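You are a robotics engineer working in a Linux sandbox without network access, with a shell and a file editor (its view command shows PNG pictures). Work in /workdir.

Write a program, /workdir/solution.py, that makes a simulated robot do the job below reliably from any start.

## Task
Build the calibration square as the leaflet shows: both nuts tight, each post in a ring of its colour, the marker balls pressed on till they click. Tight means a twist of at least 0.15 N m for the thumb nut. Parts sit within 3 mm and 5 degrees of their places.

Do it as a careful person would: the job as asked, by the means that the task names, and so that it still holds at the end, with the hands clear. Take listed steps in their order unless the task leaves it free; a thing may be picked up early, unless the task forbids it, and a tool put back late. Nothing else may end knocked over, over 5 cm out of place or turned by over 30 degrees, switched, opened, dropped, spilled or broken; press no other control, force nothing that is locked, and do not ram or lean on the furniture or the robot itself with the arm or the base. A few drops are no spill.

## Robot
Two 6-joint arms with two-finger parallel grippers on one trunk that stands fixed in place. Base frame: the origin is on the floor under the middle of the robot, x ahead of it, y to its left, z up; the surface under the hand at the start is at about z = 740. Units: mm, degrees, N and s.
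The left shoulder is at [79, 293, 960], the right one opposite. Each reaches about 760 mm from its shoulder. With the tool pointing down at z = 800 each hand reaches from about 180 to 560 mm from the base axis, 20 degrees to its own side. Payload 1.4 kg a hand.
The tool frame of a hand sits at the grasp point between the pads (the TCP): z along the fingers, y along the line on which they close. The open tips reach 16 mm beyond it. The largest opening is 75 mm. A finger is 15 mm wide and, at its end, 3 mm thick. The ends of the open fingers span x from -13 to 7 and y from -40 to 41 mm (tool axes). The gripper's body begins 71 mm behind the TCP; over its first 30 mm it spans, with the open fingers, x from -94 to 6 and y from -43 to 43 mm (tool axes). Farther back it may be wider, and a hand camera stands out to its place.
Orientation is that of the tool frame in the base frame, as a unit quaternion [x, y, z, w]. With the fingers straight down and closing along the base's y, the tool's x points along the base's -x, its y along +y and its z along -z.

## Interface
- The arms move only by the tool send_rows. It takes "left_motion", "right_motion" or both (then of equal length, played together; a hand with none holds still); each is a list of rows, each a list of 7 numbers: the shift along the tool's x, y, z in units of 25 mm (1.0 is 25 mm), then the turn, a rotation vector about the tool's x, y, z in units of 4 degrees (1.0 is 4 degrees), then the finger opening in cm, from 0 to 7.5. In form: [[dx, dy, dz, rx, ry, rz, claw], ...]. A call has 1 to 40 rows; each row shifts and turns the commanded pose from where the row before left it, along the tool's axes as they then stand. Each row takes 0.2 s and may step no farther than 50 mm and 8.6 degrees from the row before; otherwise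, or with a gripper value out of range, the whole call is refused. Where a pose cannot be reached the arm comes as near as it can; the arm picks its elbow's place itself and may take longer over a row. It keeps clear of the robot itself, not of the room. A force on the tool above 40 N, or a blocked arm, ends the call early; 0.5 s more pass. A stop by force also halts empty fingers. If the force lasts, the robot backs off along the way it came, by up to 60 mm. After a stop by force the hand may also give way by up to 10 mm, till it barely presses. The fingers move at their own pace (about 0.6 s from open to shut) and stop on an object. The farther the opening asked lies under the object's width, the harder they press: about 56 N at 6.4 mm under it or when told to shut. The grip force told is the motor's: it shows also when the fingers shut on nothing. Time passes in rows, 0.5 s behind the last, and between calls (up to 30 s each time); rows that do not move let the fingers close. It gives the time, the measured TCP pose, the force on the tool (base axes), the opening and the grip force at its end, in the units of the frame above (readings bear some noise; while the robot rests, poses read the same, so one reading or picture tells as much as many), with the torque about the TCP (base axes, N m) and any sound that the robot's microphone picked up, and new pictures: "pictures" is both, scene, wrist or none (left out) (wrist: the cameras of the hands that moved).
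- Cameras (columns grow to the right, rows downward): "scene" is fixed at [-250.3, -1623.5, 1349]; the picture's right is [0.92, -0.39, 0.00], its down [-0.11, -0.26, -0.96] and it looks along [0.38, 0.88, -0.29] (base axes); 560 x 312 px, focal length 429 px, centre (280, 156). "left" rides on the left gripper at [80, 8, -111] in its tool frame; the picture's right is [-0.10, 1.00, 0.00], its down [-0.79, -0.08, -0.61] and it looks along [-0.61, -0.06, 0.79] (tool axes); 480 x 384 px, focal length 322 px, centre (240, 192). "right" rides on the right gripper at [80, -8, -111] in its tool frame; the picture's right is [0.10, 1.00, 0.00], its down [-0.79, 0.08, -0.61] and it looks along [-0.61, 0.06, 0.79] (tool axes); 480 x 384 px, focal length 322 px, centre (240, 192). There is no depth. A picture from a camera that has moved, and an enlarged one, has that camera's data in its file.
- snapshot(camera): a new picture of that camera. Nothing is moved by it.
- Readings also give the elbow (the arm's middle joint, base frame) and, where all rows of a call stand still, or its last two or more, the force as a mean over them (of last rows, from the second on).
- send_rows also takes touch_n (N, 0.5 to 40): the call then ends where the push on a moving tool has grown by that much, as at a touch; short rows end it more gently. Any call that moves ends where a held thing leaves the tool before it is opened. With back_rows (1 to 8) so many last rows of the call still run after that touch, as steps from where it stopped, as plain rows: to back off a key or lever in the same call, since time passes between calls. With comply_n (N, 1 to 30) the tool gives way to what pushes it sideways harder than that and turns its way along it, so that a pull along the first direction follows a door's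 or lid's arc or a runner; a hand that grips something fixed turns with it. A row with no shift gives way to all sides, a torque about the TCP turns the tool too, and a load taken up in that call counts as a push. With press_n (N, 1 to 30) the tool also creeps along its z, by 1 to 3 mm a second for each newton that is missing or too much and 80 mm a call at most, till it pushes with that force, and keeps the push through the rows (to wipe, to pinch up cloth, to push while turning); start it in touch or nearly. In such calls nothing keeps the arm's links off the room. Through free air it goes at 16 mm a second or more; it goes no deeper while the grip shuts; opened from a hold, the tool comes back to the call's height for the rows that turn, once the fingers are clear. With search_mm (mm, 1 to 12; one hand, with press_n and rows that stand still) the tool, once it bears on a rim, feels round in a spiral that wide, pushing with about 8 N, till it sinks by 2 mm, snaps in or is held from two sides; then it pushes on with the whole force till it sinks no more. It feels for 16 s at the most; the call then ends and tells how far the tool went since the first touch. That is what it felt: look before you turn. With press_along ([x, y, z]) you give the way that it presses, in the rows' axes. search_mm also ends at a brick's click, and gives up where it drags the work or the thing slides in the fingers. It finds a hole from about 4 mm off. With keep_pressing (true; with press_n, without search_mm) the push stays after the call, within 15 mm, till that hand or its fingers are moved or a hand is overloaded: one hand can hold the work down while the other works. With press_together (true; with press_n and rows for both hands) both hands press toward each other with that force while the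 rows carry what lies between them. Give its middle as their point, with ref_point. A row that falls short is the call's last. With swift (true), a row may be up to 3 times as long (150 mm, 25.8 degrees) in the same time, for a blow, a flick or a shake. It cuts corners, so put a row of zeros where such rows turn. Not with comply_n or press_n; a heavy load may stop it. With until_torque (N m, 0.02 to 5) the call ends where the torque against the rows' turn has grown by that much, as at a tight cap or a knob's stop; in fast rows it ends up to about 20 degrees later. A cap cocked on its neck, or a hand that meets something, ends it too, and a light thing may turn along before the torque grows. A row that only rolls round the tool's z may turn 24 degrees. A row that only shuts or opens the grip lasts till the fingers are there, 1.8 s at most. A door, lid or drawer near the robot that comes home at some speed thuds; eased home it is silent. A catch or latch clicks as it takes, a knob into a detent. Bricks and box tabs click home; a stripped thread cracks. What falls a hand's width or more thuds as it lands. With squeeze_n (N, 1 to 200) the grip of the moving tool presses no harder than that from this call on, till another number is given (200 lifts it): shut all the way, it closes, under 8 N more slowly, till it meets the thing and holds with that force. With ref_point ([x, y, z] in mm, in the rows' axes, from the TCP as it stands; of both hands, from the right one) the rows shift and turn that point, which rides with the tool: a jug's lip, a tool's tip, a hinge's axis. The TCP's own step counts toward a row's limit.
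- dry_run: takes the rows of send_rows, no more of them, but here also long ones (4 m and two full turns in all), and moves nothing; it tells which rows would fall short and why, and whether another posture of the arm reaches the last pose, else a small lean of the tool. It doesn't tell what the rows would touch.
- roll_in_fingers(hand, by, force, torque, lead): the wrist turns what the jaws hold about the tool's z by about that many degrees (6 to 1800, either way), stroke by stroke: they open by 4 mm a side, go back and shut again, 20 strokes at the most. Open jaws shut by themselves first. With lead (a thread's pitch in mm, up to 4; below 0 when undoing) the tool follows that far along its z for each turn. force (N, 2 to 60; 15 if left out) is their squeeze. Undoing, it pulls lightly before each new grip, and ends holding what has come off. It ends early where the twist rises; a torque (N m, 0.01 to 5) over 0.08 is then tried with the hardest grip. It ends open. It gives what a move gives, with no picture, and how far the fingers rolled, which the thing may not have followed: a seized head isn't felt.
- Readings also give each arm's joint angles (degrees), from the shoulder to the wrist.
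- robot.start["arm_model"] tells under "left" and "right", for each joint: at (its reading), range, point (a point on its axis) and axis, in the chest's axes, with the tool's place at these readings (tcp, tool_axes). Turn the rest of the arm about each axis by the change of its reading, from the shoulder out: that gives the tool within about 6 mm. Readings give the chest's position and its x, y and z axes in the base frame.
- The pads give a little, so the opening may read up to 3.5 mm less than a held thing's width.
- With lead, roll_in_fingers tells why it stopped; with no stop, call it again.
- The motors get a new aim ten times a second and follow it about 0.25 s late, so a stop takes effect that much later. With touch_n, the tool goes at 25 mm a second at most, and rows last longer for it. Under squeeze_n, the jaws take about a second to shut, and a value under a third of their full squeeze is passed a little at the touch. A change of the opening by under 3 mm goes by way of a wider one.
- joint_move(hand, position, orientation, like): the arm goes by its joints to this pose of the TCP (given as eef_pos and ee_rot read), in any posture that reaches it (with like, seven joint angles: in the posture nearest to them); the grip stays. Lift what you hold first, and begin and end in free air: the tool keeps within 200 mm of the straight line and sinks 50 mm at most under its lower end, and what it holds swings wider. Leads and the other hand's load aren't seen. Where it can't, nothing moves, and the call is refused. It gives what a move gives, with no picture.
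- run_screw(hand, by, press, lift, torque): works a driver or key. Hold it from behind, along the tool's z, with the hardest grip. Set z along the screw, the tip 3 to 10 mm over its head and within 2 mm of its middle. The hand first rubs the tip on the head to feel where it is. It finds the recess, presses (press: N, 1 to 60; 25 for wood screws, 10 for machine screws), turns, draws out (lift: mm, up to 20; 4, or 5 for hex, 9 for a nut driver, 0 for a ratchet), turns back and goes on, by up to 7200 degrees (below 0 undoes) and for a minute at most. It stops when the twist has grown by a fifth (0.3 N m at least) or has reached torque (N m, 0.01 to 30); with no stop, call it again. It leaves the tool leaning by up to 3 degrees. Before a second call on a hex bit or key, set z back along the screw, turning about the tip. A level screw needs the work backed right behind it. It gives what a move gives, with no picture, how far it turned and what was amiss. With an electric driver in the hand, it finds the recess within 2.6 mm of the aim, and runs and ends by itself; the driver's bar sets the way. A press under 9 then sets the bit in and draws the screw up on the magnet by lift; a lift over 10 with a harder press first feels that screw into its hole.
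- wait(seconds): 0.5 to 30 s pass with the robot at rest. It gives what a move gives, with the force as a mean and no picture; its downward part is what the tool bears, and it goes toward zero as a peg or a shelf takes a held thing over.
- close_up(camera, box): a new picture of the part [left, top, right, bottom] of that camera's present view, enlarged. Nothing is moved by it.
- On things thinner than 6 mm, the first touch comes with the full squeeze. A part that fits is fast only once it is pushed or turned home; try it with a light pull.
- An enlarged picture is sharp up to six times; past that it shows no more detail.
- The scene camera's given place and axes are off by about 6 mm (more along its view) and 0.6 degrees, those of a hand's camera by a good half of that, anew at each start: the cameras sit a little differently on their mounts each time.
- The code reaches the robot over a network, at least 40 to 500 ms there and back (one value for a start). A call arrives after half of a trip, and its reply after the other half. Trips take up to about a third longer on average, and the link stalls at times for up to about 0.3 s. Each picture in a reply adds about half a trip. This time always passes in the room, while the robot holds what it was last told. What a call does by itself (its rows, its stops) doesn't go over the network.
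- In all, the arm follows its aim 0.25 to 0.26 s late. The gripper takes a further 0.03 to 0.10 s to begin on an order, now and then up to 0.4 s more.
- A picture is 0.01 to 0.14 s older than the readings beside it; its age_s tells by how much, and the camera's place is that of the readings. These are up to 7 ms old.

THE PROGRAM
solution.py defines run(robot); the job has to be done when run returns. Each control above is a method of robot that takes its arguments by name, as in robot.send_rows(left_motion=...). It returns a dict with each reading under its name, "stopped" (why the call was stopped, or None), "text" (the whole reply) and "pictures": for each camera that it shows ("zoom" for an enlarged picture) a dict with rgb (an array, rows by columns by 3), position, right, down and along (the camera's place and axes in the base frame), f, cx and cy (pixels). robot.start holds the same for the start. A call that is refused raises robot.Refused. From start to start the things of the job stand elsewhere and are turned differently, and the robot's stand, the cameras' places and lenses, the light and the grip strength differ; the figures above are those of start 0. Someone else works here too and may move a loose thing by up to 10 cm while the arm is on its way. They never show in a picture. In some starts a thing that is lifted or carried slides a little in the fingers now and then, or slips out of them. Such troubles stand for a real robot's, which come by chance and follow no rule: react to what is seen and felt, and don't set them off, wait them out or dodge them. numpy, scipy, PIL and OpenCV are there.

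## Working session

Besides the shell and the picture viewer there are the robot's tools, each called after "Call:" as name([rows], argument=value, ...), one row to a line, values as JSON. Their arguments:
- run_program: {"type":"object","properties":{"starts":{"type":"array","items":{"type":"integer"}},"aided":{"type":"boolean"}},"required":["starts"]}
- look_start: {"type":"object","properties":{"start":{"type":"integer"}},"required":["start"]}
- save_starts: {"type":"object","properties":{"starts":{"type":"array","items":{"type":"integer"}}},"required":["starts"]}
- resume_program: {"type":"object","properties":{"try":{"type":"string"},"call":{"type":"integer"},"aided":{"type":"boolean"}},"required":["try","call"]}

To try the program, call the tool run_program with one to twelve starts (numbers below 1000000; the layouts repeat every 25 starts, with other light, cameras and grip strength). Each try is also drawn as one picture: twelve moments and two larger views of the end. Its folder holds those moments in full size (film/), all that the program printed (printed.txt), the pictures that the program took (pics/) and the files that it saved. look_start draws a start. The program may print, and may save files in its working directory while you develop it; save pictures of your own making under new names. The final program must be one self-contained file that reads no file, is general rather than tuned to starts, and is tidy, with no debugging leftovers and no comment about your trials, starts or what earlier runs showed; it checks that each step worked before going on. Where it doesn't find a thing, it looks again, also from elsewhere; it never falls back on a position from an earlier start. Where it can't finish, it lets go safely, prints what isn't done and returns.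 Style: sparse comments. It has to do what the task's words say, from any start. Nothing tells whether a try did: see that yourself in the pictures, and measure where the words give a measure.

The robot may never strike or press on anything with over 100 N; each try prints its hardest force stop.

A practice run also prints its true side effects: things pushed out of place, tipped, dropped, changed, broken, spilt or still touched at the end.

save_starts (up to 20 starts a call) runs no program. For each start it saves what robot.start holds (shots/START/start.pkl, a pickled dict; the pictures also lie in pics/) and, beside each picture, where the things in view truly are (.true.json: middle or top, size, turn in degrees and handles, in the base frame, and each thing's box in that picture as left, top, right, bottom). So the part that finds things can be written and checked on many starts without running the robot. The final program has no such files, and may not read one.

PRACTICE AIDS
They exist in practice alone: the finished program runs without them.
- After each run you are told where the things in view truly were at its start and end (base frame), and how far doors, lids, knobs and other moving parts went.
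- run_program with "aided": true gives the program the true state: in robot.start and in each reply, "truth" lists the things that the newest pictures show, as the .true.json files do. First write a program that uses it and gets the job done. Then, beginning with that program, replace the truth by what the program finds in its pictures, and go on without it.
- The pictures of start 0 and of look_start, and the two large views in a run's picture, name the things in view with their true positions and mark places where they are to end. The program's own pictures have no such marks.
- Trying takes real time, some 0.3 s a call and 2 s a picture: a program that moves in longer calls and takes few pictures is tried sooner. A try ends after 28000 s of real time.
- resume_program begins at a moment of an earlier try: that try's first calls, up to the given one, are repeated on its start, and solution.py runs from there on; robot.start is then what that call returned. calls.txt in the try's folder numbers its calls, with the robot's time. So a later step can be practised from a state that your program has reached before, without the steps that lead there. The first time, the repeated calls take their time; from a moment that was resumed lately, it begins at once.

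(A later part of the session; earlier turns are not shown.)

```bash
cd /workdir
cd runs; grep "MOVE level\|found level\|left at" 050_start41/log.txt | sed -n '8,22p' | cut -c1-130; echo; grep -A40 "red post is not where" 050_start52/log.txt | grep -v "flat " | head -24 | cut -c1-130
```

```text
[ck413 1167s] MOVE level left place [299.1 120.6 740.0] [366.0 44.1 753.0] 0.15 0.0
[v23][ck430 1216s] MOVE level right aside [520.6 -55.6 758.0] None 0.96 20.0
 found level [472.9 -74.8 748.0] 121.91 90.0 3
[ck441 1268s] MOVE level right aside [472.9 -74.8 748.0] [415.5 -67.8 748.0] 2.11 6.0
 left at [0.3 0.4 -0.0 0.0 0.0 0.3] 0.88 44
[ck456 1317s] MOVE level right aside [415.8 -68.3 748.0] [451.0 -320.0 748.0] 2.1 6.0
 left at [-0.2 0.5 0.5 -0.1 0.0 0.1] 1.0 58
[v32][ck469 1358s] MOVE level right aside [451.6 -320.4 748.0] [451.0 -320.0 748.0] 2.08 6.0
 left at [0.5 0.4 0.2 0.0 0.0 0.2] 1.0 50
[v35][ck482 1395s] MOVE level right aside [451.6 -319.2 748.0] [451.0 -320.0 748.0] 2.08 6.0
 left at [1.1 -1.1 0.5 0.1 0.0 -0.5] 1.0 50
[v38][ck495 1432s] MOVE level right aside [453.4 -321.0 748.0] [451.0 -320.0 748.0] 2.08 6.0
 left at [0.5 0.0 0.3 0.1 0.0 0.1] 1.0 50
[v41][ck510 1474s] MOVE level right aside [451.7 -320.4 748.0] [451.0 -320.0 748.0] 2.08 6.0
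 left at [0.2 0.5 0.2 0.1 0.0 0.2] 1.0 50

[v53][v54] TROUBLE: the red post is not where it should be 
 triangulated 3 [428.9 -201.0 747.6] 89.7
 triangulated 3 [428.9 -201.0 747.6] 89.77
 triangulated 3 [428.9 -201.0 747.6] 89.67
 found red post [415.1 -214.8 746.5] 134.56 90.0 2
[ck651 1552s] MOVE red post right aside [415.1 -214.8 746.5] [369.8 -343.1 746.5] 0.46 6.0
[v55] seen [-0.2 -0.0 -0.1 -0.0 0.0 0.1] 0.97 65
 stub 4.231783 False
 TROUBLE: the red post lies the other way round 
[ck656 1591s] MOVE red post right place [444.5 -185.1 746.5] [559.2 -105.3 749.0] 2.08 48.0
[v56] seen [-2.2 -1.3 -0.3 -0.0 0.0 -0.9] 0.72 55
 stub 5.442243 False
 TROUBLE: the red post lies the other way round 
[ck661 1602s] MOVE red post right place [444.5 -184.2 746.5] [559.2 -105.3 749.0] 2.78 48.0
[v57] seen [-2.5 -2.7 -0.3 -0.0 0.0 -1.0] 0.64 49
 stub 5.482794 False
 TROUBLE: the red post lies the other way round 
[ck666 1610s] MOVE red post right place [444.1 -184.8 746.5] [559.2 -105.3 749.0] 3.48 48.0
[v58] seen [-2.2 -1.9 -0.3 -0.0 0.0 -1.2] 0.74 56
 stub 5.416585 False
 TROUBLE: the red post lies the other way round 
[ck671 1619s] MOVE red post right place [444.0 -184.5 746.5] [559.2 -105.3 749.0] 4.18 48.0
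[v59] seen [-2.3 -2.4 -0.3 -0.0 0.0 -0.9] 0.68 52
 stub 5.40774 False
```

```bash
cd /workdir/runs; grep -n "MOVE red\|found red\|stub\|triang\|TROUBLE\|LETFALL\|REGRIP" 050_start53/log.txt | sed -n '1,48p' | cut -c1-130; grep -h "stub" 050_*/log.txt | grep -o "stub.*" | tr '\n' ';'
```

```text
73: LETFALL level [341.9 467.5 874.3]
74: TROUBLE: the held thing left the tool 
94:[v22][ck440 1070s] MOVE red post right place [628.8 -346.2 740.0] [267.5 -94.9 749.0] 1.23 24.0
97:[ck446 1089s] LETFALL red post [407.9 -106.6 844.4]
98: TROUBLE: the held thing left the tool 
99: triangulated 3 [480.1 -101.3 747.0] 91.06
100: triangulated 3 [480.1 -101.3 747.0] 90.98
101: triangulated 3 [480.1 -101.3 747.0] 91.14
102: found red post [473.3 -83.0 746.5] -160.67 90.0 2
115:[ck483 1187s] LETFALL gold post [352.4 -48.9 831.3]
116: TROUBLE: the held thing left the tool 
117: triangulated 3 [368.6 -54.2 747.3] 90.48
118: triangulated 3 [368.7 -54.4 747.1] 90.39
119: triangulated 3 [369.0 -54.7 747.4] 89.93
141:[v34][ck531 1316s] MOVE red post right place [216.4 -137.7 740.0] [268.7 -249.1 749.0] 0.47 12.0
152: stub 5.1060452 True
159: stub 0.0 True
167:[v43][ck577 1450s] MOVE red post right aside [473.3 -83.0 746.5] [499.5 -420.0 746.5] 0.46 6.0
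169: stub 6.454393 True
174:[v46][ck590 1517s] MOVE red post right place [499.7 -420.2 746.5] [268.0 -94.2 749.0] 2.2 48.0
176: stub 5.448981 True
179:[v48] REGRIP [0.8 0.0 5.6 -0.0 12.3 -0.0] 0.87
187:[v50] REGRIP [-0.9 -0.1 1.5 -0.0 -0.5 -0.0] 1.0
195:[v52] REGRIP [-0.3 0.0 0.4 -0.0 -0.2 -0.0] 1.0
203:[v54] REGRIP [-0.1 -0.0 0.2 -0.0 -0.1 -0.0] 1.0
211:[v56] REGRIP [-0.1 0.0 0.1 -0.0 0.0 -0.0] 1.0
219:[v58] REGRIP [-0.1 -0.0 0.1 -0.0 -0.0 -0.0] 1.0
227:[v60] REGRIP [-0.1 -0.0 0.1 -0.0 -0.0 -0.0] 1.0
235:[v62] REGRIP [-0.0 -0.0 0.0 -0.0 -0.0 -0.0] 1.0
243:[v64] REGRIP [-0.0 -0.0 0.0 -0.0 0.0 -0.0] 1.0
250: TROUBLE: the red post does not go in 
253:[v66] triangulated 3 [252.5 -329.2 746.7] 90.11
254: triangulated 3 [252.5 -329.2 746.7] 90.15
255: triangulated 3 [252.5 -329.2 746.7] 90.08
256: found red post [233.6 -324.5 746.5] 78.92 90.0 2
257:[ck746 1844s] MOVE red post right aside [233.6 -324.5 746.5] [489.8 -403.1 746.5] 0.86 18.0
259: stub 0.004924059 False
264:[v69][ck758 1904s] MOVE red post right place [489.5 -402.8 746.5] [267.8 -93.7 749.0] 3.17 48.0
266: stub 8.729719 True
267: TROUBLE: the red post lies the other way round 
268:[ck763 1919s] MOVE red post right aside [467.2 -442.0 746.5] None 0.75 0.0
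270: stub 4.6749935 False
271: TROUBLE: the red post lies the other way round 
272:[ck768 1945s] MOVE red post right aside [467.5 -441.3 746.5] None 0.76 0.0
274: stub 0.0 True
275: TROUBLE: out of reach 
276:[ck773 1976s] MOVE red post right aside [487.3 -405.5 746.5] [499.5 -420.0 746.5] 0.43 6.0
278: stub 8.496237 True
stub 8.731662 False;stub 0.0 True;stub 8.785993 False;stub 5.81235 True;stub 5.4409685 True;stub 5.839657 True;stub 4.231783 False;stub 5.442243 False;stub 5.482794 False;stub 5.416585 False;stub 5.40774 False;stub 5.572534 False;stub 5.436496 False;stub 5.4989743 False;stub 5.4889894 False;stub 5.5597696 False;stub 5.410579 False;stub 5.1060452 True;stub 0.0 True;stub 6.454393 True;stub 5.448981 True;stub 0.004924059 False;stub 8.729719 True;stub 4.6749935 False;stub 0.0 True;stub 8.496237 True;stub 7.891817 True;stub 4.5194016 False;stub 0.0 True;stub 4.6227884 True;stub 8.731655 True;stub 7.704156 True;stub 0.0 True;stub 8.672665 False;stub 0.0 False;stub 6.0180774 True;stub 5.5443835 True;stub 5.664605 True;stub 5.0714426 True;stub 2.0638962 True;stub 5.1208954 True;
```

```bash
cd /workdir; wc -l src/*; cat src/j_job.py
```

```text
   139 src/a_geometry.py
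   163 src/b_shapes.py
   174 src/c_vision.py
    64 src/d_parts.py
    54 src/e_kinematics.py
   193 src/f_arm.py
   309 src/g_finding.py
   105 src/h_bench.py
   221 src/i_planning.py
   358 src/j_job.py
   138 src/k_inspect.py
    95 src/k_nuts.py
   416 src/l_handling.py
    10 src/z_run.txt
  2439 total


# ---------------------------------------------------------------- the job

SURVEY = {
    "left": [(0, 2, 118, 66, -10, 40), (14, 28, 86, 60, 24, 68), (-4, 26, 88, 50, -32, 86),
             (-40, 40, 64, 60, -2, 60), (-40, 50, 52, 80, -18, 14), (-6, 18, 102, 38, 8, -24),
             (-28, 48, 68, 78, 38, -32), (-52, 38, 68, 78, -4, -94), (-20, 30, 88, 42, 20, -94),
             (6, 12, 122, 32, 38, -82), (10, 22, 88, 60, 24, -94), (30, 40, 78, 80, 24, -58)],
    "right": [(-22, 40, 64, 82, -16, 66), (-14, 16, 118, 42, -40, 70), (-4, 16, 102, 38, -8, 78),
              (40, 46, 56, 72, 12, 92), (16, 36, 86, 74, -28, 36), (34, 40, 64, 58, 10, -6),
              (36, -2, 112, 54, 10, -26), (16, 26, 92, 44, -4, -74), (-8, 26, 90, 44, 28, -98),
              (-18, 0, 132, 22, 30, -106), (-24, 10, 106, 54, 14, -92), (-26, 26, 88, 72, -16, -100)]}

# How deep a part goes in after its first touch, the point of it that goes in first, and how high that may stay.
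SEATS = {"corner piece": (0, ORIGIN, 8), **{kind: (STUD_TOP - 10, (STUD, 0, 10), 3) for kind in RINGS},
         "nut": (STUD_TOP - THREAD, ORIGIN, 2.5), "level": (POCKET_DEPTH, ORIGIN, 3), "ball": (PIN, ORIGIN, 4.5),
         **{colour + " post": (SOCKET, ORIGIN, 3) for colour in POST_TOP}}


class Place:
    """Where a part belongs, on the place of the part that carries it."""

    def __init__(self, kind, carrier, at=(0, 0, 0), yaw=0):
        self.kind, self.carrier, self.offset = kind, carrier, Pose(at, rz(yaw))
        self.thing, self.tight = None, False

    @property
    def target(self):
        return self.carrier.pose * self.offset if self.carrier else self.offset

    @property
    def pose(self):
        return self.thing.pose if self.thing else self.target

    @property
    def base(self):
        """The flat part that this one is on."""
        return self.carrier if self.carrier.kind in FLAT else self.carrier.base

    def carries(self, other):
        return other is self or other.carrier is not None and self.carries(other.carrier)


def leaflet():
    corner = Place("corner piece", None)
    arms = [Place("long arm", corner), Place("short arm", corner, yaw=90)]
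    posts = [Place(colour + " post", arm, (x, 0, DECK - SOCKET)) for arm in arms for x, colour in RINGS[arm.kind]]
    posts.append(Place("gold post", corner, (0, 0, DECK - SOCKET)))
    return [[corner], arms, [Place("nut", arm, (STUD, 0, THREAD)) for arm in arms],
            [Place("level", arm, (POCKET[arm.kind], 0, DECK - POCKET_DEPTH)) for arm in arms], posts,
            [Place("ball", post, (0, 0, POST_TOP[post.kind.split()[0]])) for post in posts]]


def settle(thing):
    """Sets a resting thing's pose flat on what it rests on."""
    if thing.perched:
        return
    floor = min((TABLE, TABLE + HOLDER, thing.floor + 3), key=lambda z: abs(z - thing.floor))
    floor = thing.floor if floor == thing.floor + 3 else floor
    thing.pose = thing.pose.turned(swing(thing.pose.R @ thing.rest.R[2], UP), thing.middle).raised(floor - thing.floor)


class Workplace:
    """What is known of the bench and the parts, and the choice of the next move."""

    def __init__(self, robot):
        self.robot, self.arms = robot, [Arm(robot, "left"), Arm(robot, "right")]
        self.steps = leaflet()
        self.places = [place for step in self.steps for place in step]
        self.things, self.bench, self.site = [], None, None

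    @property
    def loose(self):
        return [thing for thing in self.things if all(place.thing is not thing for place in self.places)]

    def besides(self, *things):
        return [thing for thing in self.things if thing not in things]

    def screens(self, thing, *ignored):
        return [(other.shape, other.pose) for other in self.besides(thing, *ignored)
                if norm(other.middle - thing.middle) < 200]

    # ------------------------------------------------------------ looking about

    def parking(self, arm):
        return np.array([35.0 * arm.sign, 2, 95, 80, 0, 0])

    def park(self, arm):
        if np.abs(arm.aim - self.parking(arm)).max() > 3:
            self.go(arm, self.parking(arm))

    def travel(self, arm, q, opening=None, picture=False):
        self.park(self.arms[arm is self.arms[0]])
        return self.go(arm, q, opening, picture)

    def go(self, arm, q, opening=None, picture=False):
        widest = max(arm.opening, opening or 0) if not arm.held else arm.width
        stops = route(arm, q, self.bench.cloud(self.besides(arm.held)), widest) if self.bench else [q]
        return arm.glide(stops, opening, picture=picture)

    def survey(self):
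        looks = []
        for arm in self.arms:
            arm.glide([self.parking(arm)], 0, 170)
        for arm in self.arms:
            for q in SURVEY[arm.side]:
                looks.append(Look(arm, arm.glide([np.array(q, float)], 0, 170, True)))
            arm.glide([self.parking(arm)], 0, 170)
        balance(looks)
        self.things = find_things(self.arms, looks)
        for thing in self.things:
            thing.sightings = []
            settle(thing)
        self.bench = Bench(looks, self.things)
        note("found", len(self.things))

    def views_of(self, point, count, distance=270.0, arms=None):
        """Pictures of a point from different sides."""
        cloud, options, taken = self.bench.cloud(self.things), [], []
        for farther, sides in ((0, [0]), (60, [0]), (60, [-0.4, 0.4]), (130, [-0.4, 0, 0.4])):
            if len(options) >= 2 * count:
                break
            for arm, yaw, tilt, side in itertools.product(arms or self.arms, range(0, 360, 20), (-15, 0, 15, 30), sides):
                eye = Pose(R=rz(yaw) @ DOWN @ ry(tilt)) * arm.eye()
                ray = eye.R @ unit([side, -0.2, 1])
                tool = Pose(point - (distance + farther) * ray, eye.R) * arm.eye().inverse
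                q = arm.joints_for(tool, margin=3)
                if (q is not None and not arm.held and ray[2] < -0.6 and clearance(cloud, tool, 0) > 18
                        and not self.bench.hides(point, (tool * arm.eye()).p)):
                    options.append((strain(q) + ray[2] + farther / 150, arm, q, ray))
        for _ in range(count if options else 0):
            _, arm, q, ray = min(options, key=lambda o: o[0] + norm(o[2] - o[1].aim) / 300 + sum(
                2 * ramp(-angle_between(o[3], other), -50, 0) for other in taken))
            taken.append(ray)
            yield Look(arm, self.travel(arm, q, 0, picture=True))

    def seek(self, kind, near=None, ignored=()):
        """Finds a loose thing that is not on the list: around a point first, then all over the bench."""
        spots = [np.array([x, y, TABLE]) for y in range(-520, 500, 165) for x in (280, 470, 650)]
        if near is not None:
            spots.sort(key=lambda spot: norm(spot - near))
        looks = []
        for point, count in [(near, 4)] * (near is not None) + [(spot, 2) for spot in spots]:
            for look in self.views_of(np.r_[point[:2], TABLE + 10], count):
                look.decks = [thing for thing in self.besides(*ignored) if thing.kind in FLAT and kind not in FLAT]
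                looks.append(look)
                before = [Thing(kind, thing.pose) for thing in ignored if thing and thing.kind == kind]
                found = [new for new in recount(looks[-4:], before, kinds=[kind]) if len(new.sightings) > 1
                         and not any(overlap(known, new) for known in self.besides(*ignored))]
                if found:
                    thing = min(found, key=lambda new: norm(new.middle - point))
                    thing.sightings = []
                    if thing.perched or kind != "ball" and thing.shape.spin == 0 and thing.pose.lean > 20:
                        nearest = min(self.arms, key=lambda arm: norm(thing.middle - arm.base))
                        triangulate(thing, list(self.views_of(thing.middle, 3, 200, [nearest])),
                                    self.screens(thing, *ignored))
                    settle(thing)
                    note("found", kind, thing.pose.p, thing.pose.yaw, thing.pose.lean, len(looks))
                    return thing
        raise Trouble(f"cannot find a {kind}")

    def find_again(self, thing):
        try:
            self.things.append(self.seek(thing.kind, thing.middle, [thing]))
        finally:
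            self.things.remove(thing)

    def notice(self, look, *ignored):
        """Doubts the loose things that should show in a picture and do not."""
        for thing in self.loose:
            ray = look.camera.p - thing.middle
            if (thing not in ignored and norm(ray) < 380 and ray[2] > 0.5 * norm(ray)
                    and not self.bench.hides(thing.middle, look.camera.p)):
                points, screens = thing.pose(surface(thing.kind)[::3]), self.screens(thing, look.arm.held)
                if look.sees(points, screens, 3).mean() > (0.6 if thing.kind in RINGS else 0.95):
                    fit = Fit([look], thing.shape, thing.pose, [4, 4, 1, 0.3, 0.3, 3], 5, screens)
                    thing.doubtful = fit.support < 0.35
                    if thing.doubtful: note("doubt", thing.kind, thing.pose.p); show(look, [(thing.shape, thing.pose)])

    # ------------------------------------------------------------ planning

    def direct(self, thing, start, goal, floor=TABLE, allowed=lambda hold: True):
        """The best single grasp that takes a thing from start to goal, or None."""
        others, best = self.besides(thing), None
        here = self.bench.cloud(others + [Thing(thing.kind, start)])
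        if Thing(thing.kind, start).floor > TABLE + 4:
            here = here[(here[:, 2] != TABLE + 18) | (norm(here[:, :2] - start.p[:2]) > 35)]
        there = self.bench.cloud(others + [Thing(thing.kind, goal)])
        there = there[there[:, 2] > floor + 1]
        ends = [(pose, cloud[norm(cloud - pose(thing.shape.middle)) < 320], z) for pose, cloud, z in
                ((goal, there, floor), (start, here, Thing(thing.kind, start).floor))]
        options = sorted(holds(thing.kind, start, goal, (ends[1][2], floor)), key=lambda option: option[2])
        for (hold, width, cost), arm in itertools.product(options, self.arms):
            if not allowed(hold) or reach_cost(arm, np.array([(start * hold).p, (goal * hold).p])).max() > 5:
                continue
            poses = []
            rise = max(SEATS[thing.kind][0] + 28, 36, *[
                pose(thing.shape.corners)[:, 2].max() - (pose * hold)(TIP_ENDS)[:, 2].min() + 20 for pose in (start, goal)])
            for pose, cloud, z in ends:
                if cost < (best.cost if best else np.inf):
                    more, pose = stance(arm, variants(thing.kind, pose), hold, width + LEEWAY, rise, cloud, z)
                    cost += more
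                    poses.append(pose)
            if cost < (best.cost if best else np.inf):
                best = Move(cost, arm, thing, poses[1], poses[0], hold, width, rise)
        return best

    def into(self, thing, start, place):
        def allowed(hold):
            if start.lean > 20:
                return "post" in place.kind
            return (glance(hold) < 68 and abs(hold.R[2, 1]) < 0.1 and hold.lean > (150 if place.kind == "nut" else 143)
                    and (place.kind not in RINGS or 85 < hold.p[0] < 190))
        return self.direct(thing, start, place.target, TABLE if place.kind in FLAT else TABLE + DECK, allowed)

    def free_spots(self, thing, turns):
        """For each turn of the thing, its pose about the origin, the spots where it fits and their costs."""
        ghosts = [Thing(place.kind, place.pose) for place in self.places if place.kind in FLAT]
        room = self.bench.room_among(self.besides(thing) + ghosts)
        spots = GROUND[::4, ::4].reshape(-1, 3)[room[::4, ::4].ravel() > 22]
        for R in turns:
            pose = Pose(-(R @ thing.shape.middle) * [1, 1, 0] - (thing.shape.corners @ R[2]).min() * UP, R)
            free = room[self.bench.cells(spots[:, None] + pose(surface(thing.kind)[::5]))].min(1)
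            cost = ramp(-free, -50, -15) + ramp(-spots[:, 0], -290, -200) + norm(spots - thing.middle) / 2000
            yield pose, spots[free > 14], cost[free > 14]

    def onward(self, thing, pose):
        """The cost of going on from a pose: to a place, or for a lying ball or level, to standing."""
        if pose.lean > 10 and "post" not in thing.kind:
            moves = [self.direct(thing, pose, Pose.flat(*pose.p[:2], yaw)) for yaw in (pose.yaw, pose.yaw + 90)]
            return min([9] + [move.cost + 1 for move in moves if move])
        moves = [self.into(thing, pose, place) for place in self.places if place.kind == thing.kind and not place.thing]
        return min([9] + [move.cost for move in moves if move])

    def aside(self, thing):
        """A move to a free spot from which the thing can go on to one of its places."""
        kind, shape, options = thing.kind, thing.shape, []
        places = [place for place in self.places if place.kind == kind and not place.thing]
        turns = [rz(yaw) @ rest.R for rest in RESTS[kind] if rest.lean < (100 if thing.pose.lean > 10 else 10)
                 for yaw in (range(0, 360, 30) if shape.spin > 30 or rest.lean > 10 else [0])]
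        for pose, spots, cost in self.free_spots(thing, turns):
            cost += carry_cost(self.arms, thing.middle, spots) + np.min(
                [carry_cost(self.arms, spots, place.target(shape.middle)) for place in places], 0)
            cost += 3 * ((pose.lean > 10) != (kind in ("blue post", "gold post")))
            options += [(c, pose.shifted(p)) for c, p in zip(cost, spots)]
        classes, found = ([], []), []
        for cost, pose in sorted(options, key=lambda option: option[0]):
            tried = classes[int(pose.lean > 10)]
            if len(tried) > 40 or any(norm(pose(shape.middle) - other(shape.middle)) < 50
                                      and norm(pose.minus(other)[3:]) < 20 for other in tried):
                continue
            tried.append(pose)
            move = self.direct(thing, thing.pose, pose)
            if move:
                onward = self.onward(thing, pose)
                found.append((cost + move.cost + 2 * onward, onward, move))
                if onward < 0.7 or sum(option[1] < 9 for option in found) > 7:
                    break
        move = min(found, key=lambda option: option[0])[2] if found else None
        if move is None or kind in RINGS and move.cost > 3:
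            move = self.draw_near(thing) or move
        if move is None:
            raise Trouble(f"cannot get hold of the {kind}")
        return move

    def draw_near(self, thing):
        """A drag that brings a thing within reach or into the open, or a move that clears the way for it."""
        loose = [other for other in self.loose if other is not thing]
        fixed, options = self.bench.cloud(self.besides(thing, *loose)), []
        ways = [drag for arm in self.arms for drag in (drags if thing.kind in FLAT else nudges)(arm, thing)]
        if thing.kind not in FLAT:
            room = self.bench.room_among(self.besides(thing))
            for drag in ways:
                end = thing.middle + drag.shift
                drag.cost += 3 * reach_cost(drag.arm, end) + 3 * ramp(-room[self.bench.cells(end)], -50, 0)
        for drag in sorted(ways, key=lambda way: way.cost):
            if drag.cost < min([np.inf] + [option[0] for option in options]) and drag.room(fixed) > 2:
                blocking = [other for other in loose if drag.room(other.pose(surface(other.kind))) < 3]
                options.append((drag.cost + sum(1 + 9 * (other.kind in FLAT) for other in blocking), drag, blocking))
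        _, drag, blocking = min(options, key=lambda option: option[0], default=(0, None, []))
        small = [other for other in blocking if other.kind not in FLAT]
        return self.aside(small[0]) if small and thing.kind in FLAT else drag

    def blockers(self, place, thing):
        def gap(other):
            points = place.target.local(other.pose(surface(other.kind)))
            return min(solid.distance(points).min() for solid in SHAPES[place.kind].solids)
        return [other for other in self.loose if other is not thing and gap(other) < 14]

    def choose_site(self):
        """Where on the bench to build: within reach, with little to clear away."""
        corner = next(thing for thing in self.things if thing.kind == "corner piece")
        root = self.places[0]
        root.offset = Pose()
        outline = np.vstack([place.pose(surface(place.kind)[::9]) for place in self.places[:3]])
        owners = np.array([place.kind for place in self.places[:3] for _ in surface(place.kind)[::9]])
        features = {place: place.pose(SHAPES[place.kind].middle) for place in self.places}
        sites = [corner.pose] + [Pose.flat(x, y, yaw) for x in range(230, 560, 20) for y in range(-300, 301, 20)
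                                 for yaw in range(0, 360, 15)]
        R, p = np.array([site.R for site in sites]), np.array([site.p for site in sites])

        def spread(points):
            return np.einsum("sij,nj->sni", R, np.atleast_2d(points)) + p[:, None]
        cells = self.bench.cells(spread(outline))
        room, crossed = self.bench.room[cells].min(1), []
        cost = 1.5 * (np.arange(len(sites)) > 0) + 50 * (room < 8) + ramp(-room, -40, -10)
        for thing in self.things:
            if thing is not corner:
                gap = (ndimage.distance_transform_edt(~self.bench.covered([thing], 0)) * CELL)[cells]
                if thing.kind in RINGS:
                    cost += 1.5 * (gap[:, owners == "corner piece"].min(1) < 22)
                    crossed.append(gap[:, owners != thing.kind].min(1) < 22)
                else:
                    cost += 1.3 * (gap.min(1) < 22) + 0.2 * (gap.min(1) < 40)
        cost += 1.5 * np.all(crossed, 0)
        for place, point in features.items():
            points = spread(point)[:, 0]
            sources = [thing.middle for thing in self.things if thing.kind == place.kind]
            if sources:
                cost += np.mean([carry_cost(self.arms, source, points) for source in sources], 0)
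            if place.kind == "nut":
                cost += 9 * ramp(np.min([norm(points[:, :2] - arm.base[:2]) for arm in self.arms], 0), 440, 500)
            cost += (2.5 if place.kind == "nut" else 0.4) * ramp(-points[:, 0], -305, -225)
        best, tried = (np.inf, None), []
        for i in np.argsort(cost):
            if cost[i] > best[0] or len(tried) > 14:
                break
            if any(norm(sites[i].p - site.p) < 45 and abs(wrap(sites[i].yaw - site.yaw)) < 20 for site in tried):
                continue
            tried.append(sites[i])
            root.offset, total, kept = sites[i], cost[i], self.things
            for place in self.places[0 if i else 1:3]:
                for thing in [thing for thing in kept if thing.kind == place.kind]:
                    self.things = [thing]
                    move = self.into(thing, thing.pose, place)
                    total += min(move.cost, 2.5) if move else 2.5
            self.things = kept
            best = min(best, (total, i))
        root.offset = self.site = sites[best[1]]
        note("site", root.offset.p, root.offset.yaw, best)
        if best[1] == 0:
            root.thing = corner

    def next_move(self, step):
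        """The next move toward a step, and the place it fills (None if it only puts a thing aside)."""
        places = [place for place in step if not place.thing]
        things = [thing for thing in self.loose if any(place.kind == thing.kind for place in places)]
        things.sort(key=lambda thing: min(norm(thing.middle - arm.base) for arm in self.arms), reverse=True)
        for thing in things:
            moves = [(self.into(thing, thing.pose, place), place) for place in places
                     if place.kind == thing.kind and not self.blockers(place, thing)]
            moves = [(move, place) for move, place in moves if move]
            if moves:
                return min(moves, key=lambda option: option[0].cost)
        blocking = [other for thing in things for place in places if place.kind == thing.kind
                    for other in self.blockers(place, thing)]
        return self.aside(min(blocking, key=lambda other: other.kind in FLAT) if blocking else things[-1]), None
```

```bash
cd /workdir; cat src/l_handling.py
```

```text
# ---------------------------------------------------------------- handling the parts

class Descent:
    """Lowers the held thing to its goal, watching one point of it."""

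    STEP = 6.5

    def __init__(self, arm, goal, point):
        self.arm, self.goal, self.point, self.tool = arm, goal, point, goal * arm.grip.inverse

    @property
    def miss(self):
        return (self.arm.tool * self.arm.grip)(self.point) - self.goal(self.point)

    def joints(self, miss):
        return self.arm.must_reach(self.tool.shifted(miss), 1)

    def line_up(self, height, allowed):
        for trial in range(7):
            self.arm.approach(self.tool.raised(height), 12)
            if norm(self.miss[:2]) < allowed + 0.08 * trial and self.miss[2] > height - 2.5:
                break
        note("  hover", trial, self.miss - height * UP)
        self.lead = self.arm.aim - self.joints(self.miss * [0.5, 0.5, 1])

    def sink(self):
        """Goes down in short steps, so that the push stays light. Ends where the thing stops."""
        while True:
            height = self.miss[2]
            aims = eased(self.arm.aim, self.joints((height - self.STEP) * UP) + self.lead, 3)
            self.arm.follow(aims + aims[-1:])
            print(" %.1f,%.1f,%.1f" % tuple(self.miss), end="")
            if not -4 < self.miss[2] < height - 3:
                return

    def push(self, force):
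        arm = self.arm
        aim = arm.q + arm.yielding(arm.q, force, arm.grip(self.point)) - arm.sag(arm.q)
        reply = arm.follow(eased(arm.aim, aim, 3) + [aim])
        note(" pushed", force, self.miss, arm.force, extras(reply))
        return reply

    def wiggle(self):
        """Frees an arm that is on its stud but has caught on the corner's block or dowel."""
        arm = self.arm
        for way in ((1, 5, 0), (1, -5, 0), (5, 0, 0), (-4, 0, 0)):
            line = arm.line(arm.tool, self.goal.R @ way - self.miss * [1, 1, 0], 2.0)
            aims = arm.track(line - arm.sag(arm.q), 1.0, 0.02)
            arm.follow(aims + aims[-1:])
            note("wiggled", self.goal.R.T @ self.miss)
            if self.miss[2] < 7.5:
                break
        self.sink()

    def feel_in(self, slack):
        self.sink()
        for _ in range(2):
            height = self.miss[2]
            if self.arm.held.kind in RINGS and 7 < height < 14:
                self.wiggle()
            elif height > slack:
                self.push(5 if self.arm.held.kind in RINGS else 8)
                if self.miss[2] < height - 1.5:
                    self.sink()
        note("  sunk", turn_of(self.arm.tool.R @ self.tool.R.T), self.arm.force)
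        return self.miss[2] <= slack and (slack > 7 or norm(self.miss[:2]) < 4 and self.miss[2] > -3.8)

    def click_on(self, slack):
        """A ball that has clicked holds on to its post, and must not be lifted again."""
        arm = self.arm
        arm.clicked = False
        with contextlib.suppress(Stopped):
            self.sink()
            for force in (8, 12, 16):
                if not arm.clicked and -2.5 < self.miss[2] < (PIN + 2 if force < 10 else slack):
                    self.push(force)
        return arm.clicked


class Job(Inspection):
    def come_down(self, arm, tool, rise, allowed):
        for _ in range(4):
            arm.approach(tool, rise)
            miss = tool.inverse * arm.tool
            if np.all(np.abs(miss.p) < allowed):
                break
            note("  again", miss.p)
            arm.lift(rise)

    def reach_for(self, move):
        """Looks at a thing from close by and brings the fingers to it."""
        arm, thing, hold = move.arm, move.thing, move.hold
        thing.pose = move.start
        lookout = (thing.pose * hold).raised(move.rise - 10)
        hidden = self.bench.hides(thing.middle, (lookout * arm.eye()).p)
        for from_elsewhere in sorted({bool(hidden), True}):
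            looks = list(self.views_of(thing.middle, 2 * from_elsewhere, arms=[arm]))
            self.travel(arm, arm.must_reach(lookout.raised(10)), move.width + LEEWAY)
            look = Look(arm, arm.approach(lookout, 10, picture=True))
            fits = [measure([view], thing.kind, thing.pose, 5, self.screens(thing), 0.15,
                            *((0.15, 0.5) if thing.kind in RINGS else ())) for view in looks or [look]]
            fit = max(filter(None, fits), key=lambda fit: fit.support * fit.shown, default=None)
            show(look, [(thing.shape, fit.pose if fit else thing.pose)])
            if fit:
                break
        else:
            raise Lost(thing)
        self.notice(look, thing)
        note("seen", offset(thing, fit.pose, thing.pose), fit.support, fit.count)
        thing.pose = without_spin(thing, fit.pose, thing.pose)
        settle(thing)
        if "post" in thing.kind and thing.pose.lean > 20 and upside_down(look, thing.kind, thing.pose):
            thing.pose = end_for_end(thing.kind, thing.pose)
            raise Trouble(f"the {thing.kind} lies the other way round")
        self.come_down(arm, thing.pose * hold, move.rise - 10, [2.0, 3.0, 2.0])

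    def drag(self, move):
        arm, thing = move.arm, move.thing
        self.reach_for(move)
        thing.doubtful, thing.pose = True, [*move.swept()][-1]
        arm.follow(arm.track(arm.line(arm.tool, move.shift, 4.0), 1.5))
        note("dragged", arm.tool.p, arm.force)
        arm.lift(move.rise)

    def pick(self, move):
        arm, thing, hold = move.arm, move.thing, move.hold
        self.reach_for(move)
        arm.set_opening(0)
        miss = (thing.pose * hold).inverse * arm.tool
        if not move.width - 4.5 < arm.width < move.width + 2:
            raise Lost(thing)
        arm.grip = (hold * Pose(miss.p * [1, 0, 1], ry(turn_of(miss.R)[1]))).inverse
        arm.held = thing
        arm.lift(move.rise)
        note("closed", arm.width, miss.p)

    def look_from(self, arm, tool):
        self.travel(arm, arm.must_reach(tool.raised(10)))
        return Look(arm, arm.approach(tool, 10, picture=True))

    def first_free(self, arm, options, default):
        """The cheapest of some poses that the hand can take with its load."""
        cloud = self.bench.cloud(self.besides(arm.held))
        for _, pose in sorted(options, key=lambda option: option[0]):
            if (all(arm.joints_for(p, margin=2) is not None for p in (pose, pose.raised(10))) and min(
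                    clearance(cloud, pose, arm.width), load_clearance(cloud, arm.held.shape, pose * arm.grip)) > 10):
                return pose
        return default

    def vantage(self, arm, tool, thing):
        """The pose next to tool from which the camera sees a thing past the hand's load."""
        toward = (thing.middle - tool.p) * [1, 1, 0]
        poses = [tool.shifted(part * toward + side * tool.R[:, 1] + rise * UP) for part, side, rise in
                 itertools.product((0, 0.3, 0.6, 0.9), (0, -45, 45, -80, 80), (0, 30, 60))]
        return self.first_free(arm, [(norm(pose.p - tool.p) / 400 - min(arm.share_seen(pose, thing), 0.75), pose)
                                     for pose in poses], tool)

    def over_bare_bench(self, arm, tool):
        """The pose next to tool from which the camera sees the hand's load against the bare bench."""
        room, options = self.bench.room_among(self.besides(arm.held)), []
        for distance, way, rise in itertools.product((45, 80, 120), ring_points(8), (15, 50)):
            pose = tool.shifted(distance * way + rise * UP)
            eye = (pose * arm.eye()).p
            rays = (pose * arm.grip)(surface(arm.held.kind)[::5]) - eye
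            behind = eye + rays * ((TABLE - eye[2]) / np.minimum(rays[:, 2:], -1))
            options.append((norm(pose.p - tool.p) / 25 - np.minimum(room[self.bench.cells(behind)], 25).mean(), pose))
        return self.first_free(arm, options, tool)

    def check_grip(self, look):
        """Whether the held thing sits in the fingers as it did."""
        arm, thing, pose = look.arm, look.arm.held, look.tool * look.arm.grip
        fit = Fit([look], HELD[thing.kind], pose, [0.7, 0.7, 0.7, 0.3, 1.0, 0.7], 2.5, frame=look.tool.R)
        note("grip", np.kron(np.eye(2), look.tool.R.T) @ offset(thing, fit.pose, pose), fit.support, fit.count)
        good = fit.support > (0.8 if thing.kind == "ball" else 0.6) and norm(offset(thing, fit.pose, pose)[:3]) < 1.2
        if good:
            arm.grip = look.tool.inverse * without_spin(thing, fit.pose, pose)
        look.screens.append((thing.shape, look.tool * arm.grip))
        return good

    def find_grip(self, look):
        """Measures a held thing that may have slid down or swung between the pads."""
        arm, thing, tool, best = look.arm, look.arm.held, look.tool, (0.4, None)
        for turn, drop in itertools.product((0, 7, -7, 15, -15, 25, -25), (0, 4, 8, 12, 17)):
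            if best[0] < 0.85:
                start = (tool * Pose(10 * UP, ry(turn)) * Pose(-10 * UP) * arm.grip).raised(-drop)
                fit = Fit([look], HELD[thing.kind], start, [0.7, 0.7, 4, 5 if turn else 2, 0.3, 0.7], 4,
                          frame=rz(heading(tool.R[:, 1])))
                best = max(best, (fit.support - 0.1 * (turn != 0) - drop / 300, fit.pose), key=lambda option: option[0])
        show(look, [(HELD[thing.kind], best[1] or tool * arm.grip)])
        if not best[1]:
            raise Trouble(f"cannot see the {thing.kind} in the fingers")
        note("REGRIP", np.kron(np.eye(2), tool.R.T) @ offset(thing, best[1], tool * arm.grip), best[0])
        arm.grip = tool.inverse * without_spin(thing, best[1], tool * arm.grip)

    def sight(self, arm, goal, place):
        """Carries the thing to its goal and looks at both. Gives the goal as it is seen."""
        depth = SEATS[place.kind][0] if place else 0
        base = place and place.carrier and place.base
        for first in (True, False):
            lookout = (goal * arm.grip.inverse).raised(depth + (28 if "post" in arm.held.kind else 16))
            aside = base and arm.share_seen(lookout, base.thing) < 0.3
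            if aside:
                lookout = self.vantage(arm, lookout.raised(8), base.thing)
            look = self.look_from(arm, lookout)
            if self.check_grip(look) or not first:
                break
            self.find_grip(self.look_from(arm, self.over_bare_bench(arm, lookout)))
        if base:
            spin = 15 * round((place.target.inverse * goal).yaw / 15)
            goal = self.see_target(look, place) * Pose(R=rz(spin))
        self.notice(look, arm.held)
        del look.screens[-1]
        show(look, [(HELD[arm.held.kind], look.tool * arm.grip)] + ([(SEATED[place.carrier.kind], place.carrier.pose)] if base else []))
        if aside:
            self.travel(arm, arm.must_reach((goal * arm.grip.inverse).raised(depth + 20)))
        return goal

    def put(self, arm, goal, place):
        """Brings the held thing down on its goal, trying a little beside it if it does not go in."""
        depth, key, slack = SEATS[place.kind] if place else (0, ORIGIN, 8)
        for trial in range(9):
            goal = self.sight(arm, goal, place)
            beside = rz(137 * trial)[:, 0] * np.clip(0.3 * (trial - 1), 0, 1.2)
            descent = Descent(arm, goal.shifted(beside), key if depth else arm.grip.inverse.p)
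            descent.line_up(depth + 3.5, 0.5 if depth else 2.5)
            if not place and arm.held.shape.spin == 0:
                arm.approach(descent.tool.raised(0.5), 12)
                return descent
            if descent.click_on(slack) if place and place.kind == "ball" else descent.feel_in(slack):
                return descent
            arm.lift(depth + 20 - descent.miss[2])
            if trial and any(thing.doubtful for thing in self.things):
                break
        raise Trouble(f"the {arm.held.kind} does not go in")

    def let_go(self, descent, place, rise):
        arm, thing = descent.arm, descent.arm.held
        arm.relax()
        pose = descent.goal.shifted(descent.miss * [1, 1, 0])
        arm.set_opening(arm.width + LEEWAY - 2)
        thing.pose, arm.held = pose, None
        if place:
            place.thing = thing
        look = Look(arm, arm.lift(rise - 5, picture=True))
        if place and place.kind not in FLAT:
            thing.doubtful = not self.sits([look], place)
        else:
            fit = Fit([look], thing.shape, pose, [3, 3, 2, 1, 1, 3], 4, self.screens(thing))
            note("left at", offset(thing, fit.pose, pose), fit.support, fit.count, extras(arm.reply))
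            thing.pose = without_spin(thing, fit.pose, pose)
            thing.doubtful = fit.support < 0.5 or place and norm(offset(thing, fit.pose, pose)) > 4.5
            settle(thing)
        show(look, [(SEATED[thing.kind], thing.pose)])
        self.notice(look, thing)

    def transfer(self, move, place):
        """Takes a thing to its goal. A pose of the hand at which that fails is less likely to be chosen again."""
        arm = move.arm
        note('MOVE', move.thing.kind, arm.side, 'place' if place else 'aside', move.start.p, move.goal and move.goal.p, move.cost, 180 - (move.start * move.hold).lean)
        try:
            if isinstance(move, Drag):
                return self.drag(move)
            if not arm.held:  # dev
                self.pick(move)  # dev
            # final: self.pick(move)
            checkpoint(self, move, place)
            self.let_go(self.put(arm, move.goal, place), place, move.rise)
        except Trouble:
            arm.failed_at.append((move.goal if arm.held else move.start) * move.hold)
            raise

    # ------------------------------------------------------------ squaring and tightening

    def screwing(self, place, push, arms):
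        cloud = self.bench.cloud(self.besides(place.thing))
        best = max((Screwing(arm, place, cloud, push) for arm in arms), key=lambda option: len(option.yaws))
        if len(best.yaws) < 12:
            raise Trouble("no room to turn the nut")
        return best

    def square_up(self, place):
        """Takes the play out of an arm by pinching it where it should lie."""
        for _ in range(4):
            if not self.sits(list(self.views_of(place.pose((45, 0, DECK)), 2, 190)), place):
                raise Lost(place.thing)
            if abs(wrap(place.pose.yaw - place.target.yaw)) < 0.6:
                return
            cloud, options = self.bench.cloud(self.things), []
            for arm, x, flip, tilt in itertools.product(self.arms, range(110, int(LENGTH[place.kind]) - 10, 20),
                                                        (0, 180), (-30, -15, 0, 15, 30)):
                hold = Pose((x, 0, 13), rz(flip) @ ry(tilt) @ DOWN) * Pose((0, 0, -9))
                cost, _ = stance(arm, [place.target], hold, 32 + LEEWAY, 30, cloud, TABLE)
                options.append((cost + abs(tilt) / 100 - x / 150, arm, place.target * hold))
            cost, arm, tool = min(options, key=lambda option: option[0])
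            if cost == np.inf:
                return
            self.travel(arm, arm.must_reach(tool.raised(30)), 32 + LEEWAY)
            self.come_down(arm, tool, 14, [3, 0.6, 3])
            arm.set_opening(0)
            note("pinched", (tool.inverse * arm.tool).p, arm.width)
            arm.set_opening(32 + LEEWAY)
            arm.lift(30)

    def turn_nut(self, place):
        high = nut_height(place) > NEARLY_DOWN + 0.5
        if not high:
            self.square_up(place.carrier)
        screwing = self.screwing(place, 10 if high else 22, self.arms)
        arm, yaw = screwing.arm, screwing.yaws[-1]
        self.travel(arm, arm.must_reach(screwing.tool(yaw).raised(35)), 40)
        look = Look(arm, arm.approach(screwing.tool(yaw).raised(22), 10, picture=True))
        fit = Fit([look], place.thing.shape, place.pose, [3, 3, 0.5, 0.2, 0.2, 1], 4)
        note("nut", fit.pose.p - place.pose.p, fit.support)
        if fit.support < 0.5:
            raise Lost(place.thing)
        place.thing.pose = Pose(fit.pose.p)
        self.come_down(arm, screwing.tool(yaw), 20, [1.5, 1.0, 1.5])
        screwing.run_down() if high else screwing.tighten()
        place.tight = not high
        arm.lift(35)

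    # ------------------------------------------------------------ setting things right

    def set_down(self, arm):
        """Puts the held thing on a free spot, as it sits in the fingers."""
        thing, cloud = arm.held, self.bench.cloud(self.besides(arm.held))
        thing.pose = arm.tool * arm.grip
        level = swing(thing.pose.R @ thing.rest.R[2], UP) @ thing.pose.R
        options = [(c + 2 * reach_cost(arm, p), pose.shifted(p)) for pose, spots, cost in self.free_spots(
            thing, [rz(yaw) @ level for yaw in range(0, 360, 30)]) for c, p in zip(cost, spots)]
        for _, pose in sorted(options, key=lambda option: option[0]):
            tool = pose * arm.grip.inverse
            if stance(arm, [pose], arm.grip.inverse, arm.width + LEEWAY, 40, cloud, TABLE - 20)[0] < 1:
                pose = pose.raised(max(0, TABLE + 1 - tool(hand_shape(round(arm.width)).corners)[:, 2].min()))
                self.travel(arm, arm.must_reach((pose * arm.grip.inverse).raised(25)))
                descent = Descent(arm, pose, arm.grip.inverse.p)
                descent.line_up(12, 3)
                descent.sink()
                return self.let_go(descent, None, 40)
        raise Trouble(f"no room to put the {thing.kind} down")

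    def withdraw(self, arm):
        """Frees the hand after a step that went wrong."""
        arm.resume()
        if arm.held:
            arm.held.pose = arm.tool * arm.grip
            if arm.width < 6:
                arm.held.doubtful, arm.held = True, None
        if arm.tool.p[2] < TABLE + 130:
            if not arm.held and arm.opening == 0 and arm.width > 3:
                arm.set_opening(arm.width + LEEWAY)
            if arm.joints_for(arm.tool.raised(30)) is not None:
                arm.lift(30)
        if arm.held:
            self.set_down(arm)

    def advance(self):
        """Does the next thing. False once nothing is left to do."""
        if self.bench is None:
            self.survey()
        for thing in self.things:
            if thing.doubtful:
                places = [place for place in self.places if place.thing is thing]
                self.inspect(places) if places else self.find_again(thing)
                return True
        for kind, count in KIT.items():
            if sum(thing.kind == kind for thing in self.things) < count:
                self.things.append(self.seek(kind))
                return True
        if self.site is None:
            self.choose_site()
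        checkpoint(self)
        for step in self.steps:
            loose_nuts = [place for place in step if place.kind == "nut" and not place.tight]
            if not all(place.thing for place in step):
                self.transfer(*self.next_move(step))
            elif loose_nuts:
                self.turn_nut(max(loose_nuts, key=nut_height))
            else:
                continue
            return True
        self.inspect(self.places)
        return not all(place.thing for place in self.places)

    def undone(self):
        return [f"{place.kind} {'not tight' if place.thing else 'not in place'}" for place in self.places
                if not place.thing or place.kind == "nut" and not place.tight]

    def build(self):
        """Works until the square is built, or until nothing has come of many steps. True if it is built."""
        fewest, idle, troubled = np.inf, 0, False
        while idle < 36:
            left = len(self.undone()) + sum(not place.thing for place in self.places)
            fewest, idle = min(fewest, left), 0 if left < fewest else idle + 1
            try:
                for arm in self.arms * troubled:
                    self.withdraw(arm)
                troubled = False
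                if not self.advance():
                    return True
            except (Trouble, ValueError, self.robot.Refused) as trouble:
                note("TROUBLE:", trouble, '' if isinstance(trouble, Trouble) else traceback.format_exc()[-700:])
                idle, troubled = idle + 2, True
                if isinstance(trouble, Lost):
                    trouble.thing.doubtful = True
        return False

    def finish(self):
        """Puts down what is still held and takes both hands out of the way."""
        for arm in self.arms:
            for step in (self.withdraw, self.park):
                with contextlib.suppress(Trouble, self.robot.Refused):
                    step(arm)
```

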